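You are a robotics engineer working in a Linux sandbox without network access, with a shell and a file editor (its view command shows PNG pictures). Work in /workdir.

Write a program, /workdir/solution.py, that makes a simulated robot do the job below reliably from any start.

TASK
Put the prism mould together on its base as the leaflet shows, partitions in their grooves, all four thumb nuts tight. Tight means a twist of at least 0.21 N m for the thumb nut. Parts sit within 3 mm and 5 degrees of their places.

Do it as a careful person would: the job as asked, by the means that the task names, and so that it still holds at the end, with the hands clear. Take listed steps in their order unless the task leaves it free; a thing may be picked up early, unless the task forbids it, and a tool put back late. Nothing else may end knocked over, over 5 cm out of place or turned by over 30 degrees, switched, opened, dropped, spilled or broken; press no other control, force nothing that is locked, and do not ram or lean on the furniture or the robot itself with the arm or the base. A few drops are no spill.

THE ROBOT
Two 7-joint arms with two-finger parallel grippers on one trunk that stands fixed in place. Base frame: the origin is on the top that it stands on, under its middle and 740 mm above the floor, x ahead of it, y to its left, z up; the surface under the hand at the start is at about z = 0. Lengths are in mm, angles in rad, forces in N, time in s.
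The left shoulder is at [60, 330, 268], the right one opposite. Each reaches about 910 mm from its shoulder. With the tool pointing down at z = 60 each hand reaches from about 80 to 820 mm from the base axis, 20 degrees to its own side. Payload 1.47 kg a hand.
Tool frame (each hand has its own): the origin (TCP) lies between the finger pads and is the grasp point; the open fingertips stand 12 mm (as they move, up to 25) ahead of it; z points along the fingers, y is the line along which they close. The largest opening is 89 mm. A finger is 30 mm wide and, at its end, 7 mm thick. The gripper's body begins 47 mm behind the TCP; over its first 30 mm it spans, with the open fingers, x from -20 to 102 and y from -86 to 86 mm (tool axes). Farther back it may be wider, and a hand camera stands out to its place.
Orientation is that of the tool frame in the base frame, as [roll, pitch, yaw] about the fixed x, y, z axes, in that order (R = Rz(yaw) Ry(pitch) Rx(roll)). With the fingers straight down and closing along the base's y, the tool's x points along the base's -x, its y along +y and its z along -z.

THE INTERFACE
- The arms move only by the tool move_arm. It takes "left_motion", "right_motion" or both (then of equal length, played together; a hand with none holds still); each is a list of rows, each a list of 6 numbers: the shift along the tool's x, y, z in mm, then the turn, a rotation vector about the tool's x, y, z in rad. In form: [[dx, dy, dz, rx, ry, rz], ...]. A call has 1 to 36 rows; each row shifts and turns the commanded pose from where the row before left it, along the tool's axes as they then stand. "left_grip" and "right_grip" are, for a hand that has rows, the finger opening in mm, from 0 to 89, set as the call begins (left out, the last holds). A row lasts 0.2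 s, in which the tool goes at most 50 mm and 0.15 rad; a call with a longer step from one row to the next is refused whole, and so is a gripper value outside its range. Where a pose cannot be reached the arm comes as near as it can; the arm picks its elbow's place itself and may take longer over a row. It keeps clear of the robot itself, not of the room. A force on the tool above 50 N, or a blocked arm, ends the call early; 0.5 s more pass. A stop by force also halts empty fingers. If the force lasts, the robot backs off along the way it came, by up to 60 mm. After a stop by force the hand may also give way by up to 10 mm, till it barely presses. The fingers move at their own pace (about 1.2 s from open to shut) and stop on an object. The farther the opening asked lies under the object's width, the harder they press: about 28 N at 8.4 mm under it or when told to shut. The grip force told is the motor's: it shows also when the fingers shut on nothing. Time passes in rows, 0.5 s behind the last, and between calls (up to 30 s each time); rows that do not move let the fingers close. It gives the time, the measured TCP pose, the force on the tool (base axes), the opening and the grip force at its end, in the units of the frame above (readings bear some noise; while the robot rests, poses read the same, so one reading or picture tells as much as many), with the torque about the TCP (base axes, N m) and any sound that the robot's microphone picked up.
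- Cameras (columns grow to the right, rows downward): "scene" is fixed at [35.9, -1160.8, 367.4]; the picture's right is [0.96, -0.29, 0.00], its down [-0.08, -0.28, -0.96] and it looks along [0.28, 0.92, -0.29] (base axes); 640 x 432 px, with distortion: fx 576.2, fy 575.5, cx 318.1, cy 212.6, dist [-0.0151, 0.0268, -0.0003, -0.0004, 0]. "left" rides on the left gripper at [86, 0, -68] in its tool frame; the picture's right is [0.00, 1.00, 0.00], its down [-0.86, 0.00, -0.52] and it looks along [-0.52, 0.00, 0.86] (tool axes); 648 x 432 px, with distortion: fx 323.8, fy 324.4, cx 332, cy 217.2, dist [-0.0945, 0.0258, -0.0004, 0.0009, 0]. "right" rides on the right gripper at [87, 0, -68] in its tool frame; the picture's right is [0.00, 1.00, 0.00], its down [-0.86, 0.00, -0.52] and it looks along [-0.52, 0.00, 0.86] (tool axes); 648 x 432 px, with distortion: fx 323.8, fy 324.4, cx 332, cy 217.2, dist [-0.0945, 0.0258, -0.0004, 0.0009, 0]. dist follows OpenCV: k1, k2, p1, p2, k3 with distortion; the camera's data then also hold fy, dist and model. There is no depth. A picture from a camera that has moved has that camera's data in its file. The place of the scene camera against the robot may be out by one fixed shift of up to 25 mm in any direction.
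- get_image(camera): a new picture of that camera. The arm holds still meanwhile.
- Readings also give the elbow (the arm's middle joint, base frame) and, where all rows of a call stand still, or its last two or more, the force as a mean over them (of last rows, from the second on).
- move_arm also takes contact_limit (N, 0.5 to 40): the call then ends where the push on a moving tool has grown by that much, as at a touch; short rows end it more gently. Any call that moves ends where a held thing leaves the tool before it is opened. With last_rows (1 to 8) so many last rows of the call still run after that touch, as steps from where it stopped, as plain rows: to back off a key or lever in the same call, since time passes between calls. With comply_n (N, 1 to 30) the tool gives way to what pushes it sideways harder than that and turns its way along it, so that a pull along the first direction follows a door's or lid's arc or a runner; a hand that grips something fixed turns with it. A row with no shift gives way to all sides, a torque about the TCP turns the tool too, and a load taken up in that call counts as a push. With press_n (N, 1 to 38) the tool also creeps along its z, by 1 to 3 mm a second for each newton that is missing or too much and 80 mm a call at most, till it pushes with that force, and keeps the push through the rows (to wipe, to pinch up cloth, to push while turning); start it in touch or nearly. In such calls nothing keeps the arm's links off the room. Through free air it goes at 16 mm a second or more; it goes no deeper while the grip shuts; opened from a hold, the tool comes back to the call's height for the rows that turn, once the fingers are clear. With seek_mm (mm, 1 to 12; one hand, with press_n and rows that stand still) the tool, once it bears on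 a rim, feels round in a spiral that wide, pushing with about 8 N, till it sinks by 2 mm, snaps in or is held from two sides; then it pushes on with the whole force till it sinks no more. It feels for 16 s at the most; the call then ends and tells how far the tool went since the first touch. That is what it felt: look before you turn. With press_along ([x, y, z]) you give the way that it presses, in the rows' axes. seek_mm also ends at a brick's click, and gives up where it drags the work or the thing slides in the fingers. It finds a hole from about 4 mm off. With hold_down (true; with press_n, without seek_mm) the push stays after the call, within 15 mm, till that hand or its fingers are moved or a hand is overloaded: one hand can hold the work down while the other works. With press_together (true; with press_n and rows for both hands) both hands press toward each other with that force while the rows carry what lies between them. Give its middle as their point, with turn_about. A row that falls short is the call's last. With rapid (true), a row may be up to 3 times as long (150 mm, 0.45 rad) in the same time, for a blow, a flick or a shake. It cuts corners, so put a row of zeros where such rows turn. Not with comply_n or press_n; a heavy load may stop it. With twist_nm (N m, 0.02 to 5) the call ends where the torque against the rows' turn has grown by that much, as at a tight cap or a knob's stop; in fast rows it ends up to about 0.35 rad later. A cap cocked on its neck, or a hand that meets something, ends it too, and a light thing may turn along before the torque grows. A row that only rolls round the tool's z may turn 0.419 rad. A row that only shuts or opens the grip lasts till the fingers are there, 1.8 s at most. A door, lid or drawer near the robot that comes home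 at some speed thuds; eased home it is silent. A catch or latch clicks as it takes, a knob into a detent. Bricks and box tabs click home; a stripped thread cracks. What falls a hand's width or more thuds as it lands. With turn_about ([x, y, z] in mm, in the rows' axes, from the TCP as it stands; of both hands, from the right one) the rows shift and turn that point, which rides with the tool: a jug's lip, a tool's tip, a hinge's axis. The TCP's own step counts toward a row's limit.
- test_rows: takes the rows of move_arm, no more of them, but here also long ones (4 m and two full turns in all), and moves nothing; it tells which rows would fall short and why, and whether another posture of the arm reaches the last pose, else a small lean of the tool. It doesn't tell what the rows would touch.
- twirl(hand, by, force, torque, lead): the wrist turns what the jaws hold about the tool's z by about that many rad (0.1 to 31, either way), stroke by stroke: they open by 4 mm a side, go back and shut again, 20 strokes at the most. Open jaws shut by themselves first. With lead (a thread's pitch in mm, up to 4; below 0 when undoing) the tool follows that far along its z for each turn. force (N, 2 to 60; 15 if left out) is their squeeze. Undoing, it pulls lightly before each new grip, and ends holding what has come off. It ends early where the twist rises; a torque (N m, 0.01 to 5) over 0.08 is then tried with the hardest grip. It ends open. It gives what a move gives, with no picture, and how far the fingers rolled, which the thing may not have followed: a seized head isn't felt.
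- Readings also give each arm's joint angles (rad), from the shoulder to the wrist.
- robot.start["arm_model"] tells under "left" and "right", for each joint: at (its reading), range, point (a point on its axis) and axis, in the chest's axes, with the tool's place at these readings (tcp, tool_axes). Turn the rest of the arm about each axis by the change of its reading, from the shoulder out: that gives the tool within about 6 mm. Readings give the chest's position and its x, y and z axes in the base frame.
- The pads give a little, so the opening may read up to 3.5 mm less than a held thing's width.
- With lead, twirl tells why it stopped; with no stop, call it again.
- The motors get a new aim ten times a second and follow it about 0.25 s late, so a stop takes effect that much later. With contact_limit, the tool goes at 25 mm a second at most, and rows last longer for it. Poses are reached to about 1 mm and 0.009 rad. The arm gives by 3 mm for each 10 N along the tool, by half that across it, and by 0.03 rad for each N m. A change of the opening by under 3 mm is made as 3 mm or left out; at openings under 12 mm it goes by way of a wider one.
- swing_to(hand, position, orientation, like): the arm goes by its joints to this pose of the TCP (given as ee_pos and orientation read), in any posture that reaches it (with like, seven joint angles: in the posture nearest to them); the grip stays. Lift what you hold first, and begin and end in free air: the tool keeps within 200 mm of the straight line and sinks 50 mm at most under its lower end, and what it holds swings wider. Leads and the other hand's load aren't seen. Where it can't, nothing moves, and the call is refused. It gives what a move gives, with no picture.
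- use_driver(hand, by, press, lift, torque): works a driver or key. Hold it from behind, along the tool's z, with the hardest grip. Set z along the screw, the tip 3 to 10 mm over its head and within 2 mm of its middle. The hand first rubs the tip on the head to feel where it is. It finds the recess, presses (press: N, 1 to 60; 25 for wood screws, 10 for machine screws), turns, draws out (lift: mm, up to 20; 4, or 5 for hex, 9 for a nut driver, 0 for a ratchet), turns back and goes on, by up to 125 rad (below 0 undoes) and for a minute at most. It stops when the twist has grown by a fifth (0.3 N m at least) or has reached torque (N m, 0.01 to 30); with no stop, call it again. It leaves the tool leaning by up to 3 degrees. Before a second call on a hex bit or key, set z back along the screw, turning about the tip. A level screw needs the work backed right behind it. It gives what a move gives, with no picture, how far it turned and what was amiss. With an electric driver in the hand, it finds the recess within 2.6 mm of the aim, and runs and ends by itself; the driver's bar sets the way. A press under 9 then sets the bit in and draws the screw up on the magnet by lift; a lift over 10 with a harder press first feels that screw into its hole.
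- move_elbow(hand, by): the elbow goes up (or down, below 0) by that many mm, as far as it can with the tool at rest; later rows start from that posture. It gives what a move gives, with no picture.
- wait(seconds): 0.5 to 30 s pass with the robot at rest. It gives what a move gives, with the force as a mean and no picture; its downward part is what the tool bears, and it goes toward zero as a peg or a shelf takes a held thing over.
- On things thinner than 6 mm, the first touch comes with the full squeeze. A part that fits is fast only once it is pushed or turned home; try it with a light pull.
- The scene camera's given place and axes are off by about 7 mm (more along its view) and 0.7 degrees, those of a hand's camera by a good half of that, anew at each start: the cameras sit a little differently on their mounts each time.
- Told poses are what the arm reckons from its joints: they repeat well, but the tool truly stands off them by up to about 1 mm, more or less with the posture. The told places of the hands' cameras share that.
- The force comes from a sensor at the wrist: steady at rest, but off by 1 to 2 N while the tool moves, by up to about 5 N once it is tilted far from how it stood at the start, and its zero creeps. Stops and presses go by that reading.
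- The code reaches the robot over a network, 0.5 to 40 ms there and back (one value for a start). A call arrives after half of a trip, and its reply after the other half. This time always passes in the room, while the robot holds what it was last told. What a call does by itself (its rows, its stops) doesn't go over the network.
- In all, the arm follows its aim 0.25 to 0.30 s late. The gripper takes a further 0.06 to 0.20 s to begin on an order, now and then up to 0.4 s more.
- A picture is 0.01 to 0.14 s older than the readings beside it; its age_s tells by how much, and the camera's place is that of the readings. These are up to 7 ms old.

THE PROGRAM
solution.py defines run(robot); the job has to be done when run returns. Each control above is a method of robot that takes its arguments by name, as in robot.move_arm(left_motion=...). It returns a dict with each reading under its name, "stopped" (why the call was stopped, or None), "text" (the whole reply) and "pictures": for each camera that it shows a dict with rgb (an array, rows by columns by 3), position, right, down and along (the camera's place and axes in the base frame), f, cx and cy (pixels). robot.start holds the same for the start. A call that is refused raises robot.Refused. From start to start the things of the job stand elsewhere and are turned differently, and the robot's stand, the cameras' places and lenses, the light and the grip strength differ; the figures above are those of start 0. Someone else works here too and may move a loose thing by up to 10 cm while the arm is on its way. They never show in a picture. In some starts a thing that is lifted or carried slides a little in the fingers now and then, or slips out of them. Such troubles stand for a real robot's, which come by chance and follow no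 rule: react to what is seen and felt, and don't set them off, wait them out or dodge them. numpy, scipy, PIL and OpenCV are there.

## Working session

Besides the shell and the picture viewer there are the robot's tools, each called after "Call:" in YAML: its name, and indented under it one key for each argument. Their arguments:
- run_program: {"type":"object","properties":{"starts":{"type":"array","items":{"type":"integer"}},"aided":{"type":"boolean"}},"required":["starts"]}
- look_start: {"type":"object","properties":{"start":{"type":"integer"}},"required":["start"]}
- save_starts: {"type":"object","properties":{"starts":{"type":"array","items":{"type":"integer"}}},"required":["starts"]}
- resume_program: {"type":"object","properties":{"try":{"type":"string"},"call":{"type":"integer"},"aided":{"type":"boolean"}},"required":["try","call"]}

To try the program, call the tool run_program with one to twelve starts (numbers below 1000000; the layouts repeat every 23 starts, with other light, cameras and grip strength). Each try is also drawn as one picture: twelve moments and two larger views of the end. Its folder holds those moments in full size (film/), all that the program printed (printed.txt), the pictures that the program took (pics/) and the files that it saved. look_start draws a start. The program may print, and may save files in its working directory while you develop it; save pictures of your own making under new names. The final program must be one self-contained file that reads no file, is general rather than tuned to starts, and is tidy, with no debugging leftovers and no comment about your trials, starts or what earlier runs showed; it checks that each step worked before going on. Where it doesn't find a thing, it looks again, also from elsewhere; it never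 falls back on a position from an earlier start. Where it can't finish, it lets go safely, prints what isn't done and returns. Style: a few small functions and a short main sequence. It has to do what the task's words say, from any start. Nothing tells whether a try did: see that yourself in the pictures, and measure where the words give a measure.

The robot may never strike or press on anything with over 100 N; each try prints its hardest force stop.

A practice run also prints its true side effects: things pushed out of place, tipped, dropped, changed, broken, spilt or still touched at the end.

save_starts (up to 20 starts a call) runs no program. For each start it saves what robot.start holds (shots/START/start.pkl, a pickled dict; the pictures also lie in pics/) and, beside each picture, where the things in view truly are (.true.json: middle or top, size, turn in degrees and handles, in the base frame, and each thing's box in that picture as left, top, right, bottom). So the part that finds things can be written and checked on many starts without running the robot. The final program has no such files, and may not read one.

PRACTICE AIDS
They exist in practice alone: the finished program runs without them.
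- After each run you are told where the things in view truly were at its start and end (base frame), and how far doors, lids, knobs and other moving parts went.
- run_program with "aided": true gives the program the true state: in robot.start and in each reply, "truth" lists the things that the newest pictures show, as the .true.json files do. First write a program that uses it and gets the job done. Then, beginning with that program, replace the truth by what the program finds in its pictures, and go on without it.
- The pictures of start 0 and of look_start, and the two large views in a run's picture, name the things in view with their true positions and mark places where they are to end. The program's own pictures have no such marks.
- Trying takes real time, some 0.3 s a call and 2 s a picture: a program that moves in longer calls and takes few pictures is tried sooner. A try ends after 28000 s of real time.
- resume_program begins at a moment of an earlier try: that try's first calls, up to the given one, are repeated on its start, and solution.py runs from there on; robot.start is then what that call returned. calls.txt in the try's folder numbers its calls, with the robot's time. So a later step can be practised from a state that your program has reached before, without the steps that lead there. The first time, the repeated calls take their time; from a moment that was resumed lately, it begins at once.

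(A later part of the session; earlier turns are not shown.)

Call:
run_program:
  starts: [243,266,210,211,212,213,214,216,217,218,219,221]

```text
start 243: the program ran to its end; ended at 1633 s after 580 calls; force stops 0; side effects: none; picture: runs/036_start243/film.png
truly, at the start (base frame, mm): grooved end plate middle [725.0, 323.0, 20.0], turned 160.0 degrees; grooved end plate middle [774.0, 214.0, 20.0], turned -17.0 degrees; mould partition middle [868.0, -5.0, 20.0], turned 162.0 degrees; mould partition middle [810.0, 49.0, 20.0], turned -178.0 degrees; mould partition middle [681.0, 49.0, 20.0], turned -179.0 degrees; mould partition middle [713.0, 19.0, 20.0], turned -178.0 degrees; filling hopper middle [255.0, 61.0, 13.0], turned 179.0 degrees; spacer sleeve middle [291.0, -69.0, 13.0], turned -178.0 degrees; spacer sleeve middle [254.0, -130.0, 13.0], turned 175.0 degrees; spacer sleeve middle [249.0, -172.0, 13.0], turned -149.0 degrees; spacer sleeve middle [248.0, -77.0, 13.0], turned 180.0 degrees; thumb nut middle [486.0, 242.0, 8.0], turned -174.0 degrees; thumb nut middle [400.0, 323.0, 8.0], turned 163.0 degrees; thumb nut middle [188.0, 285.0, 8.0], turned 150.0 degrees; leaflet middle [553.0, -170.0, 133.0], turned -177.0 degrees; mould base middle [530.0, 90.0, 51.0], turned 180.0 degrees
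truly, at the end (base frame, mm): grooved end plate middle [530.0, 176.0, 35.0], turned 180.0 degrees; grooved end plate middle [530.0, 4.0, 35.0], turned 0.0 degrees; mould partition middle [868.0, -5.0, 20.0], turned 162.0 degrees; mould partition middle [810.0, 49.0, 20.0], turned -178.0 degrees; mould partition middle [605.0, 90.0, 35.0], turned 180.0 degrees; mould partition middle [555.0, 90.0, 35.0], turned 180.0 degrees; filling hopper middle [255.0, 61.0, 13.0], turned 179.0 degrees; spacer sleeve middle [291.0, -69.0, 13.0], turned -178.0 degrees; spacer sleeve middle [254.0, -130.0, 13.0], turned 175.0 degrees; spacer sleeve middle [249.0, -172.0, 13.0], turned -149.0 degrees; spacer sleeve middle [248.0, -77.0, 13.0], turned 180.0 degrees; thumb nut middle [486.0, 242.0, 8.0], turned -174.0 degrees; thumb nut middle [400.0, 323.0, 8.0], turned 163.0 degrees; thumb nut middle [308.0, 196.0, 8.0], turned -154.0 degrees; thumb nut middle [188.0, 285.0, 8.0], turned 150.0 degrees; long basalt piece middle [244.0, -600.0, 26.0], turned 0.0 degrees
Setback: the partition is out of reach.
Setback: the partition is out of reach.
Setback: the partition is out of reach.
Setback: the partition is out of reach.
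Setback: the partition is out of reach.
Setback: the partition is out of reach.
Setback: the partition is out of reach.
Setback: the partition is out of reach.
Setback: the partition is out of reach.
Setback: the partition is out of reach.
Setback: the partition is out of reach.
Setback: the partition is out of reach.
Setback: the partition is out of reach.
Setback: the partition is out of reach.
Setback: the partition is out of reach.
Setback: the partition is out of reach.
Setback: the partition is out of reach.
Setback: the partition is out of reach.
Setback: the partition is out of reach.
Setback: the partition is out of reach.
GAVE UP could not put the partition in its place
real 3043 s

start 266: the program ran to its end; ended at 1737 s after 1056 calls; force stops 0; side effects: none; picture: runs/036_start266/film.png
truly, at the start (base frame, mm): grooved end plate middle [725.0, 323.0, 20.0], turned 160.0 degrees; grooved end plate middle [774.0, 214.0, 20.0], turned -17.0 degrees; mould partition middle [868.0, -5.0, 20.0], turned 162.0 degrees; mould partition middle [810.0, 49.0, 20.0], turned -178.0 degrees; mould partition middle [681.0, 49.0, 20.0], turned -179.0 degrees; mould partition middle [713.0, 19.0, 20.0], turned -178.0 degrees; filling hopper middle [255.0, 61.0, 13.0], turned 179.0 degrees; spacer sleeve middle [291.0, -69.0, 13.0], turned -178.0 degrees; spacer sleeve middle [254.0, -130.0, 13.0], turned 175.0 degrees; spacer sleeve middle [249.0, -172.0, 13.0], turned -149.0 degrees; spacer sleeve middle [248.0, -77.0, 13.0], turned 180.0 degrees; thumb nut middle [486.0, 242.0, 8.0], turned -174.0 degrees; thumb nut middle [400.0, 323.0, 8.0], turned 163.0 degrees; thumb nut middle [308.0, 196.0, 8.0], turned -154.0 degrees; thumb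 nut middle [188.0, 285.0, 8.0], turned 150.0 degrees; leaflet middle [553.0, -170.0, 133.0], turned -177.0 degrees
truly, at the end (base frame, mm): grooved end plate middle [531.0, 176.0, 35.0], turned -180.0 degrees; grooved end plate middle [531.0, 4.0, 35.0], turned 0.0 degrees; mould partition middle [606.0, 91.0, 35.0], turned 180.0 degrees; mould partition middle [556.0, 90.0, 35.0], turned -180.0 degrees; mould partition middle [456.0, 91.0, 35.0], turned 180.0 degrees; mould partition middle [506.0, 90.0, 35.0], turned -180.0 degrees; filling hopper middle [531.0, 89.0, 68.0], turned 180.0 degrees; spacer sleeve middle [627.0, 176.0, 74.0], turned -147.0 degrees; spacer sleeve middle [434.0, 3.0, 74.0], turned 144.0 degrees; spacer sleeve middle [625.0, 4.0, 74.0], turned -144.0 degrees; spacer sleeve middle [435.0, 176.0, 74.0], turned -121.0 degrees; thumb nut middle [626.0, 176.0, 95.0], turned 179.0 degrees; thumb nut middle [434.0, 176.0, 95.0], turned 120.0 degrees; thumb nut middle [434.0, 4.0, 95.0], turned -157.0 degrees; thumb nut middle [626.0, 4.0, 95.0], turned 85.0 degrees; long basalt piece middle [244.0, -600.0, 26.0], turned 0.0 degrees
DONE
real 3943 s

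start 210: the program ran to its end; ended at 3286 s after 2243 calls; force stops 0; side effects: none; picture: runs/036_start210/film.png
truly, at the start (base frame, mm): grooved end plate middle [137.0, -144.0, 20.0], turned -73.0 degrees; grooved end plate middle [218.0, -70.0, 20.0], turned 89.0 degrees; mould partition middle [341.0, -33.0, 20.0], turned -91.0 degrees; mould partition middle [413.0, -82.0, 20.0], turned -82.0 degrees; mould partition middle [331.0, -146.0, 20.0], turned -97.0 degrees; mould partition middle [361.0, -201.0, 20.0], turned -77.0 degrees; filling hopper middle [329.0, -618.0, 13.0], turned -94.0 degrees; spacer sleeve middle [465.0, -590.0, 13.0], turned -78.0 degrees; spacer sleeve middle [600.0, -605.0, 13.0], turned -116.0 degrees; spacer sleeve middle [570.0, -681.0, 13.0], turned -111.0 degrees; spacer sleeve middle [530.0, -656.0, 13.0], turned -75.0 degrees; thumb nut middle [174.0, -535.0, 8.0], turned -82.0 degrees; thumb nut middle [103.0, -533.0, 8.0], turned -73.0 degrees; thumb nut middle [89.0, -639.0, 8.0], turned -83.0 degrees; thumb nut middle [144.0, -750.0, 8.0], turned -89.0 degrees; tie bolt middle [480.0, 293.0, 98.0], turned -90.0 degrees
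truly, at the end (base frame, mm): grooved end plate middle [224.0, -370.0, 35.0], turned -90.0 degrees; grooved end plate middle [396.0, -370.0, 35.0], turned 90.0 degrees; mould partition middle [310.0, -295.0, 35.0], turned -90.0 degrees; mould partition middle [309.0, -345.0, 35.0], turned -90.0 degrees; mould partition middle [309.0, -395.0, 35.0], turned -90.0 degrees; mould partition middle [310.0, -445.0, 35.0], turned -90.0 degrees; filling hopper middle [311.0, -370.0, 68.0], turned -90.0 degrees; spacer sleeve middle [224.0, -274.0, 74.0], turned -46.0 degrees; spacer sleeve middle [571.0, -574.0, 8.0], turned 1.0 degrees; spacer sleeve middle [224.0, -466.0, 74.0], turned -99.0 degrees; spacer sleeve middle [332.0, -468.0, 23.0], turned 8.0 degrees; thumb nut middle [174.0, -535.0, 8.0], turned -82.0 degrees; thumb nut middle [103.0, -533.0, 8.0], turned -73.0 degrees; thumb nut middle [89.0, -639.0, 8.0], turned -83.0 degrees; thumb nut middle [144.0, -750.0, 8.0], turned -89.0 degrees; tie bolt middle [360.0, 293.0, 98.0], turned -90.0 degrees
Setback: the partition slipped out of the fingers.
Setback: the sleeve is not where it was.
Setback: the sleeve slipped out of the fingers.
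Setback: the sleeve doesn't go into its place.
Setback: the sleeve is out of reach.
Setback: the sleeve is out of reach.
Setback: the sleeve is out of reach.
Setback: the sleeve is out of reach.
Setback: the sleeve is out of reach.
Setback: the sleeve is out of reach.
Setback: the sleeve is out of reach.
Setback: the sleeve is out of reach.
Setback: the sleeve is out of reach.
Setback: the sleeve is out of reach.
Setback: the sleeve is out of reach.
Setback: the sleeve is out of reach.
Setback: the sleeve is out of reach.
Setback: the sleeve is out of reach.
Setback: the sleeve is out of reach.
Setback: the sleeve is out of reach.
Setback: the sleeve is out of reach.
Setback: the sleeve is out of reach.
Setback: the sleeve is out of reach.
Setback: the sleeve is out of reach.
Setback: the sleeve is out of reach.
Setback: the sleeve is out of reach.
Setback: the sleeve is out of reach.
Setback: the sleeve is out of reach.
Setback: the sleeve is out of reach.
Setback: the sleeve is out of reach.
Setback: the sleeve is out of reach.
Setback: the sleeve is out of reach.
Setback: the sleeve is out of reach.
Setback: the sleeve is out of reach.
Setback: the sleeve is out of reach.
Setback: the sleeve is out of reach.
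GAVE UP could not put the sleeve in its place
real 5036 s

start 211: the program ran to its end; ended at 1494 s after 991 calls; force stops 0; side effects: none; picture: runs/036_start211/film.png
truly, at the start (base frame, mm): grooved end plate middle [159.0, -135.0, 20.0], turned -80.0 degrees; grooved end plate middle [228.0, -119.0, 20.0], turned 89.0 degrees; mould partition middle [435.0, -3.0, 20.0], turned -62.0 degrees; mould partition middle [447.0, -86.0, 20.0], turned -92.0 degrees; mould partition middle [367.0, -153.0, 20.0], turned -90.0 degrees; mould partition middle [365.0, -201.0, 20.0], turned -78.0 degrees; filling hopper middle [326.0, -628.0, 13.0], turned -98.0 degrees; spacer sleeve middle [480.0, -590.0, 13.0], turned -94.0 degrees; spacer sleeve middle [493.0, -643.0, 13.0], turned -95.0 degrees; spacer sleeve middle [542.0, -706.0, 13.0], turned -124.0 degrees; spacer sleeve middle [532.0, -593.0, 13.0], turned -102.0 degrees; thumb nut middle [178.0, -540.0, 8.0], turned -96.0 degrees; thumb nut middle [65.0, -543.0, 8.0], turned -104.0 degrees; thumb nut middle [147.0, -640.0, 8.0], turned -82.0 degrees; thumb nut middle [77.0, -598.0, 8.0], turned -109.0 degrees; leaflet middle [569.0, -341.0, 133.0], turned -88.0 degrees
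truly, at the end (base frame, mm): grooved end plate middle [396.0, -370.0, 35.0], turned 90.0 degrees; grooved end plate middle [224.0, -370.0, 35.0], turned -90.0 degrees; mould partition middle [310.0, -345.0, 35.0], turned -90.0 degrees; mould partition middle [310.0, -295.0, 35.0], turned -90.0 degrees; mould partition middle [309.0, -395.0, 35.0], turned -90.0 degrees; mould partition middle [310.0, -445.0, 35.0], turned -90.0 degrees; filling hopper middle [310.0, -371.0, 68.0], turned -90.0 degrees; spacer sleeve middle [224.0, -275.0, 74.0], turned -71.0 degrees; spacer sleeve middle [224.0, -467.0, 74.0], turned -94.0 degrees; spacer sleeve middle [396.0, -275.0, 74.0], turned -68.0 degrees; spacer sleeve middle [396.0, -466.0, 74.0], turned -73.0 degrees; thumb nut middle [224.0, -274.0, 95.0], turned -23.0 degrees; thumb nut middle [396.0, -274.0, 95.0], turned -21.0 degrees; thumb nut middle [224.0, -466.0, 95.0], turned -55.0 degrees; thumb nut middle [396.0, -466.0, 95.0], turned -50.0 degrees; tie bolt middle [360.0, 293.0, 98.0], turned -90.0 degrees
DONE
real 3662 s

start 212: the program ran to its end; ended at 2320 s after 1542 calls; force stops 0; side effects: none; picture: runs/036_start212/film.png
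truly, at the start (base frame, mm): grooved end plate middle [161.0, -52.0, 20.0], turned -89.0 degrees; grooved end plate middle [231.0, 1.0, 20.0], turned 77.0 degrees; mould partition middle [390.0, 72.0, 20.0], turned -90.0 degrees; mould partition middle [454.0, 27.0, 20.0], turned -93.0 degrees; mould partition middle [362.0, -15.0, 20.0], turned -83.0 degrees; mould partition middle [382.0, -64.0, 20.0], turned -95.0 degrees; filling hopper middle [332.0, -518.0, 13.0], turned -91.0 degrees; spacer sleeve middle [475.0, -503.0, 13.0], turned -93.0 degrees; spacer sleeve middle [467.0, -558.0, 13.0], turned -105.0 degrees; spacer sleeve middle [546.0, -594.0, 13.0], turned -64.0 degrees; spacer sleeve middle [567.0, -495.0, 13.0], turned -96.0 degrees; thumb nut middle [140.0, -432.0, 8.0], turned -98.0 degrees; thumb nut middle [159.0, -512.0, 8.0], turned -76.0 degrees; thumb nut middle [132.0, -583.0, 8.0], turned -97.0 degrees; thumb nut middle [68.0, -542.0, 8.0], turned -53.0 degrees; leaflet middle [579.0, -250.0, 133.0], turned -90.0 degrees
truly, at the end (base frame, mm): grooved end plate middle [396.0, -270.0, 35.0], turned 90.0 degrees; mould partition middle [310.0, -195.0, 35.0], turned -90.0 degrees; mould partition middle [310.0, -244.0, 35.0], turned -90.0 degrees; mould partition middle [310.0, -295.0, 35.0], turned -90.0 degrees; mould partition middle [310.0, -345.0, 35.0], turned -90.0 degrees; filling hopper middle [310.0, -271.0, 68.0], turned -90.0 degrees; spacer sleeve middle [224.0, -175.0, 74.0], turned -35.0 degrees; thumb nut middle [396.0, -174.0, 95.0], turned -144.0 degrees; thumb nut middle [224.0, -174.0, 95.0], turned 39.0 degrees; thumb nut middle [396.0, -366.0, 95.0], turned 11.0 degrees; tie bolt middle [360.0, 393.0, 98.0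], turned -90.0 degrees; tie bolt middle [420.0, 393.0, 98.0], turned -90.0 degrees; tie bolt middle [480.0, 393.0, 98.0], turned -90.0 degrees; porous disc middle [430.0, 458.0, 25.0], turned -90.0 degrees
Setback: the partition slipped out of the fingers.
Setback: the thumb nut slipped out of the fingers.
Setback: the thumb nut slipped out of the fingers.
Setback: the thumb nut slipped out of the fingers.
Setback: the thumb nut is the other way up.
Setback: the thumb nut slipped out of the fingers.
Setback: the thumb nut is the other way up.
Setback: the thumb nut is the other way up.
DONE
real 4729 s

start 213: the program ran to its end; ended at 1384 s after 916 calls; force stops 0; side effects: none; picture: runs/036_start213/film.png
truly, at the start (base frame, mm): grooved end plate middle [228.0, -96.0, 20.0], turned 93.0 degrees; mould partition middle [406.0, -28.0, 20.0], turned -107.0 degrees; mould partition middle [345.0, -89.0, 20.0], turned -90.0 degrees; mould partition middle [373.0, -146.0, 20.0], turned -98.0 degrees; mould partition middle [362.0, -205.0, 20.0], turned -98.0 degrees; filling hopper middle [330.0, -639.0, 13.0], turned -97.0 degrees; spacer sleeve middle [476.0, -603.0, 13.0], turned -89.0 degrees; spacer sleeve middle [472.0, -640.0, 13.0], turned -97.0 degrees; spacer sleeve middle [528.0, -690.0, 13.0], turned -121.0 degrees; spacer sleeve middle [559.0, -624.0, 13.0], turned -113.0 degrees; thumb nut middle [166.0, -485.0, 8.0], turned -66.0 degrees; thumb nut middle [76.0, -529.0, 8.0], turned -75.0 degrees; thumb nut middle [67.0, -619.0, 8.0], turned -84.0 degrees; thumb nut middle [59.0, -685.0, 8.0], turned -123.0 degrees; leaflet middle [571.0, -366.0, 133.0], turned -91.0 degrees; tie bolt middle [480.0, 293.0, 98.0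], turned -90.0 degrees
truly, at the end (base frame, mm): grooved end plate middle [223.0, -370.0, 35.0], turned -90.0 degrees; grooved end plate middle [396.0, -370.0, 35.0], turned 90.0 degrees; mould partition middle [309.0, -294.0, 35.0], turned -90.0 degrees; mould partition middle [311.0, -395.0, 35.0], turned -90.0 degrees; mould partition middle [309.0, -444.0, 35.0], turned -90.0 degrees; mould partition middle [310.0, -345.0, 35.0], turned 90.0 degrees; filling hopper middle [310.0, -369.0, 68.0], turned -90.0 degrees; spacer sleeve middle [223.0, -274.0, 74.0], turned -58.0 degrees; spacer sleeve middle [223.0, -466.0, 74.0], turned -94.0 degrees; spacer sleeve middle [395.0, -466.0, 74.0], turned -84.0 degrees; spacer sleeve middle [396.0, -273.0, 74.0], turned 34.0 degrees; thumb nut middle [224.0, -466.0, 95.0], turned -72.0 degrees; thumb nut middle [224.0, -274.0, 95.0], turned 2.0 degrees; thumb nut middle [396.0, -466.0, 95.0], turned 3.0 degrees; thumb nut middle [396.0, -274.0, 95.0], turned -38.0 degrees; tie bolt middle [360.0, 293.0, 98.0], turned -90.0 degrees
DONE
real 3306 s

start 214: the program ran to its end; ended at 1393 s after 939 calls; force stops 0; side effects: none; picture: runs/036_start214/film.png
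truly, at the start (base frame, mm): grooved end plate middle [135.0, -114.0, 20.0], turned -62.0 degrees; grooved end plate middle [248.0, -130.0, 20.0], turned 84.0 degrees; mould partition middle [435.0, -7.0, 20.0], turned -86.0 degrees; mould partition middle [422.0, -78.0, 20.0], turned -96.0 degrees; mould partition middle [369.0, -147.0, 20.0], turned -87.0 degrees; mould partition middle [374.0, -200.0, 20.0], turned -89.0 degrees; filling hopper middle [323.0, -678.0, 13.0], turned -91.0 degrees; spacer sleeve middle [392.0, -540.0, 13.0], turned -117.0 degrees; spacer sleeve middle [537.0, -640.0, 13.0], turned -75.0 degrees; spacer sleeve middle [509.0, -718.0, 13.0], turned -102.0 degrees; spacer sleeve middle [483.0, -624.0, 13.0], turned -122.0 degrees; thumb nut middle [100.0, -511.0, 8.0], turned -113.0 degrees; thumb nut middle [164.0, -546.0, 8.0], turned -85.0 degrees; thumb nut middle [109.0, -586.0, 8.0], turned -88.0 degrees; thumb nut middle [124.0, -735.0, 8.0], turned -54.0 degrees; tie bolt middle [420.0, 293.0, 98.0], turned -90.0 degrees
truly, at the end (base frame, mm): grooved end plate middle [224.0, -370.0, 35.0], turned -90.0 degrees; grooved end plate middle [397.0, -370.0, 35.0], turned 90.0 degrees; mould partition middle [310.0, -295.0, 35.0], turned -90.0 degrees; mould partition middle [310.0, -345.0, 35.0], turned -90.0 degrees; mould partition middle [310.0, -445.0, 35.0], turned -90.0 degrees; mould partition middle [309.0, -395.0, 35.0], turned -90.0 degrees; filling hopper middle [310.0, -370.0, 68.0], turned -90.0 degrees; spacer sleeve middle [223.0, -274.0, 74.0], turned -57.0 degrees; spacer sleeve middle [396.0, -467.0, 74.0], turned -35.0 degrees; spacer sleeve middle [396.0, -275.0, 74.0], turned -52.0 degrees; spacer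 sleeve middle [224.0, -466.0, 74.0], turned -96.0 degrees; thumb nut middle [396.0, -466.0, 95.0], turned -56.0 degrees; thumb nut middle [224.0, -274.0, 95.0], turned -4.0 degrees; thumb nut middle [224.0, -466.0, 95.0], turned -67.0 degrees; thumb nut middle [396.0, -274.0, 95.0], turned 18.0 degrees; tie bolt middle [360.0, 293.0, 98.0], turned -90.0 degrees
Setback: the fingers missed the sleeve.
DONE
real 3261 s

start 216: the program ran to its end; ended at 1675 s after 1117 calls; force stops 0; side effects: none; picture: runs/036_start216/film.png
truly, at the start (base frame, mm): grooved end plate middle [204.0, -17.0, 20.0], turned -88.0 degrees; grooved end plate middle [253.0, -16.0, 20.0], turned 92.0 degrees; mould partition middle [376.0, 39.0, 20.0], turned -107.0 degrees; mould partition middle [388.0, -30.0, 20.0], turned -93.0 degrees; mould partition middle [324.0, -173.0, 20.0], turned -93.0 degrees; mould partition middle [364.0, -101.0, 20.0], turned -82.0 degrees; filling hopper middle [316.0, -569.0, 13.0], turned -89.0 degrees; spacer sleeve middle [440.0, -506.0, 13.0], turned -90.0 degrees; spacer sleeve middle [481.0, -603.0, 13.0], turned -112.0 degrees; spacer sleeve middle [592.0, -568.0, 13.0], turned -98.0 degrees; spacer sleeve middle [462.0, -558.0, 13.0], turned -77.0 degrees; thumb nut middle [132.0, -511.0, 8.0], turned -56.0 degrees; thumb nut middle [134.0, -566.0, 8.0], turned -77.0 degrees; thumb nut middle [84.0, -597.0, 8.0], turned -77.0 degrees; thumb nut middle [166.0, -642.0, 8.0], turned -57.0 degrees; leaflet middle [570.0, -300.0, 133.0], turned -91.0 degrees
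truly, at the end (base frame, mm): grooved end plate middle [224.0, -320.0, 35.0], turned -90.0 degrees; grooved end plate middle [396.0, -321.0, 35.0], turned 90.0 degrees; mould partition middle [310.0, -245.0, 35.0], turned -90.0 degrees; mould partition middle [309.0, -345.0, 35.0], turned -90.0 degrees; mould partition middle [309.0, -295.0, 35.0], turned -90.0 degrees; mould partition middle [309.0, -395.0, 35.0], turned -90.0 degrees; filling hopper middle [309.0, -320.0, 68.0], turned -90.0 degrees; spacer sleeve middle [224.0, -223.0, 74.0], turned 0.0 degrees; spacer sleeve middle [224.0, -416.0, 74.0], turned -74.0 degrees; thumb nut middle [224.0, -224.0, 95.0], turned 11.0 degrees; thumb nut middle [224.0, -416.0, 95.0], turned -19.0 degrees; tie bolt middle [360.0, 343.0, 98.0], turned -90.0 degrees; tie bolt middle [420.0, 343.0, 98.0], turned -90.0 degrees; tie bolt middle [480.0, 343.0, 98.0], turned -90.0 degrees
Setback: the end plate slipped out of the fingers.
Setback: the partition slipped out of the fingers.
Setback: the left arm finds no way there.
DONE
real 3752 s

start 217: the program ran to its end; ended at 1476 s after 1000 calls; force stops 0; side effects: none; picture: runs/036_start217/film.png
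truly, at the start (base frame, mm): grooved end plate middle [90.0, -177.0, 20.0], turned -59.0 degrees; grooved end plate middle [241.0, -65.0, 20.0], turned 81.0 degrees; mould partition middle [387.0, -43.0, 20.0], turned -95.0 degrees; mould partition middle [368.0, -93.0, 20.0], turned -97.0 degrees; mould partition middle [367.0, -142.0, 20.0], turned -93.0 degrees; mould partition middle [361.0, -212.0, 20.0], turned -96.0 degrees; filling hopper middle [330.0, -681.0, 13.0], turned -92.0 degrees; spacer sleeve middle [400.0, -531.0, 13.0], turned -94.0 degrees; spacer sleeve middle [471.0, -653.0, 13.0], turned -76.0 degrees; spacer sleeve middle [515.0, -670.0, 13.0], turned -99.0 degrees; spacer sleeve middle [553.0, -605.0, 13.0], turned -100.0 degrees; thumb nut middle [142.0, -556.0, 8.0], turned -125.0 degrees; thumb nut middle [194.0, -527.0, 8.0], turned -94.0 degrees; thumb nut middle [67.0, -592.0, 8.0], turned -79.0 degrees; thumb nut middle [80.0, -672.0, 8.0], turned -74.0 degrees; tie bolt middle [480.0, 293.0, 98.0], turned -90.0 degrees
truly, at the end (base frame, mm): grooved end plate middle [396.0, -370.0, 35.0], turned 90.0 degrees; grooved end plate middle [224.0, -370.0, 35.0], turned -90.0 degrees; mould partition middle [310.0, -345.0, 35.0], turned -90.0 degrees; mould partition middle [311.0, -395.0, 35.0], turned -90.0 degrees; mould partition middle [310.0, -445.0, 35.0], turned -90.0 degrees; mould partition middle [310.0, -296.0, 35.0], turned 90.0 degrees; filling hopper middle [310.0, -370.0, 68.0], turned -90.0 degrees; spacer sleeve middle [224.0, -275.0, 74.0], turned -41.0 degrees; spacer sleeve middle [225.0, -466.0, 74.0], turned -8.0 degrees; spacer sleeve middle [396.0, -466.0, 74.0], turned -70.0 degrees; spacer sleeve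 middle [397.0, -274.0, 74.0], turned 49.0 degrees; thumb nut middle [224.0, -466.0, 95.0], turned -101.0 degrees; thumb nut middle [224.0, -274.0, 95.0], turned -11.0 degrees; thumb nut middle [396.0, -466.0, 95.0], turned -20.0 degrees; thumb nut middle [396.0, -274.0, 95.0], turned 14.0 degrees; tie bolt middle [360.0, 293.0, 98.0], turned -90.0 degrees
Setback: the fingers missed the sleeve.
DONE
real 3414 s

start 218: the program ran to its end; ended at 1412 s after 958 calls; force stops 0; side effects: none; picture: runs/036_start218/film.png
truly, at the start (base frame, mm): grooved end plate middle [163.0, -89.0, 20.0], turned -93.0 degrees; grooved end plate middle [218.0, -71.0, 20.0], turned 88.0 degrees; mould partition middle [336.0, -42.0, 20.0], turned -98.0 degrees; mould partition middle [431.0, -89.0, 20.0], turned -86.0 degrees; mould partition middle [358.0, -137.0, 20.0], turned -85.0 degrees; mould partition middle [365.0, -212.0, 20.0], turned -93.0 degrees; filling hopper middle [339.0, -681.0, 13.0], turned -92.0 degrees; spacer sleeve middle [468.0, -597.0, 13.0], turned -120.0 degrees; spacer sleeve middle [555.0, -608.0, 13.0], turned -103.0 degrees; spacer sleeve middle [604.0, -666.0, 13.0], turned -94.0 degrees; spacer sleeve middle [492.0, -677.0, 13.0], turned -107.0 degrees; thumb nut middle [64.0, -435.0, 8.0], turned -89.0 degrees; thumb nut middle [144.0, -612.0, 8.0], turned -123.0 degrees; thumb nut middle [163.0, -671.0, 8.0], turned -72.0 degrees; thumb nut middle [169.0, -758.0, 8.0], turned -72.0 degrees; tie bolt middle [480.0, 293.0, 98.0], turned -90.0 degrees
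truly, at the end (base frame, mm): grooved end plate middle [224.0, -369.0, 35.0], turned -90.0 degrees; grooved end plate middle [396.0, -370.0, 35.0], turned 90.0 degrees; mould partition middle [311.0, -394.0, 35.0], turned -90.0 degrees; mould partition middle [310.0, -345.0, 35.0], turned -90.0 degrees; mould partition middle [309.0, -444.0, 35.0], turned -90.0 degrees; mould partition middle [310.0, -294.0, 35.0], turned -90.0 degrees; filling hopper middle [310.0, -370.0, 68.0], turned -90.0 degrees; spacer sleeve middle [224.0, -466.0, 74.0], turned -105.0 degrees; thumb nut middle [224.0, -274.0, 95.0], turned -44.0 degrees; thumb nut middle [224.0, -466.0, 95.0], turned -48.0 degrees; tie bolt middle [360.0, 293.0, 98.0], turned -90.0 degrees; tie bolt middle [420.0, 293.0, 98.0], turned -90.0 degrees
Setback: the partition slipped out of the fingers.
DONE
real 3315 s

start 219: the program ran to its end; ended at 1356 s after 909 calls; force stops 0; side effects: none; picture: runs/036_start219/film.png
truly, at the start (base frame, mm): grooved end plate middle [101.0, -111.0, 20.0], turned -83.0 degrees; grooved end plate middle [190.0, -74.0, 20.0], turned 86.0 degrees; mould partition middle [470.0, -16.0, 20.0], turned -71.0 degrees; mould partition middle [413.0, -90.0, 20.0], turned -82.0 degrees; mould partition middle [357.0, -136.0, 20.0], turned -87.0 degrees; mould partition middle [334.0, -192.0, 20.0], turned -83.0 degrees; filling hopper middle [322.0, -642.0, 13.0], turned -91.0 degrees; spacer sleeve middle [479.0, -613.0, 13.0], turned -81.0 degrees; spacer sleeve middle [558.0, -619.0, 13.0], turned -107.0 degrees; spacer sleeve middle [503.0, -686.0, 13.0], turned -81.0 degrees; spacer sleeve middle [457.0, -654.0, 13.0], turned -103.0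 degrees; thumb nut middle [167.0, -556.0, 8.0], turned -76.0 degrees; thumb nut middle [77.0, -567.0, 8.0], turned -113.0 degrees; thumb nut middle [179.0, -653.0, 8.0], turned -102.0 degrees; thumb nut middle [108.0, -690.0, 8.0], turned -64.0 degrees; tie bolt middle [480.0, 293.0, 98.0], turned -90.0 degrees
truly, at the end (base frame, mm): grooved end plate middle [396.0, -370.0, 35.0], turned 90.0 degrees; grooved end plate middle [224.0, -370.0, 35.0], turned -90.0 degrees; mould partition middle [310.0, -295.0, 35.0], turned -90.0 degrees; mould partition middle [309.0, -345.0, 35.0], turned -90.0 degrees; mould partition middle [309.0, -395.0, 35.0], turned -90.0 degrees; mould partition middle [310.0, -445.0, 35.0], turned -90.0 degrees; filling hopper middle [311.0, -370.0, 68.0], turned -90.0 degrees; spacer sleeve middle [225.0, -466.0, 74.0], turned -81.0 degrees; spacer sleeve middle [395.0, -274.0, 74.0], turned -141.0 degrees; spacer sleeve middle [395.0, -466.0, 74.0], turned -50.0 degrees; spacer sleeve middle [223.0, -274.0, 74.0], turned -39.0 degrees; thumb nut middle [224.0, -274.0, 95.0], turned 8.0 degrees; thumb nut middle [396.0, -466.0, 95.0], turned -56.0 degrees; thumb nut middle [224.0, -466.0, 95.0], turned -75.0 degrees; thumb nut middle [396.0, -274.0, 95.0], turned 16.0 degrees; tie bolt middle [360.0, 293.0, 98.0], turned -90.0 degrees
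DONE
real 3279 s

start 221: the program ran to its end; ended at 1644 s after 1081 calls; force stops 0; side effects: none; picture: runs/036_start221/film.png
truly, at the start (base frame, mm): grooved end plate middle [165.0, -13.0, 20.0], turned -69.0 degrees; grooved end plate middle [249.0, 6.0, 20.0], turned 93.0 degrees; mould partition middle [407.0, 103.0, 20.0], turned -73.0 degrees; mould partition middle [378.0, 36.0, 20.0], turned -84.0 degrees; mould partition middle [384.0, -10.0, 20.0], turned -85.0 degrees; mould partition middle [368.0, -88.0, 20.0], turned -90.0 degrees; filling hopper middle [320.0, -531.0, 13.0], turned -92.0 degrees; spacer sleeve middle [461.0, -499.0, 13.0], turned -70.0 degrees; spacer sleeve middle [467.0, -567.0, 13.0], turned -97.0 degrees; spacer sleeve middle [511.0, -592.0, 13.0], turned -69.0 degrees; spacer sleeve middle [535.0, -498.0, 13.0], turned -110.0 degrees; thumb nut middle [108.0, -415.0, 8.0], turned -58.0 degrees; thumb nut middle [150.0, -498.0, 8.0], turned -80.0 degrees; thumb nut middle [80.0, -519.0, 8.0], turned -95.0 degrees; thumb nut middle [89.0, -615.0, 8.0], turned -102.0 degrees; leaflet middle [568.0, -253.0, 133.0], turned -91.0 degrees
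truly, at the end (base frame, mm): grooved end plate middle [224.0, -270.0, 35.0], turned -90.0 degrees; grooved end plate middle [396.0, -270.0, 35.0], turned 90.0 degrees; mould partition middle [310.0, -194.0, 35.0], turned -90.0 degrees; mould partition middle [309.0, -244.0, 35.0], turned -90.0 degrees; mould partition middle [309.0, -295.0, 35.0], turned -90.0 degrees; mould partition middle [310.0, -345.0, 35.0], turned -90.0 degrees; filling hopper middle [310.0, -271.0, 68.0], turned -90.0 degrees; spacer sleeve middle [224.0, -175.0, 74.0], turned -10.0 degrees; spacer sleeve middle [223.0, -366.0, 74.0], turned -37.0 degrees; spacer sleeve middle [396.0, -366.0, 74.0], turned -39.0 degrees; spacer sleeve middle [395.0, -175.0, 74.0], turned -22.0 degrees; thumb nut middle [396.0, -174.0, 95.0], turned 40.0 degrees; thumb nut middle [224.0, -174.0, 95.0], turned 3.0 degrees; thumb nut middle [224.0, -366.0, 95.0], turned -9.0 degrees; thumb nut middle [396.0, -366.0, 95.0], turned -15.0 degrees; tie bolt middle [360.0, 393.0, 98.0], turned -90.0 degrees
Setback: the partition slipped out of the fingers.
Setback: the sleeve slipped out of the fingers.
Setback: the fingers missed the thumb nut.
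DONE
real 3671 s
```

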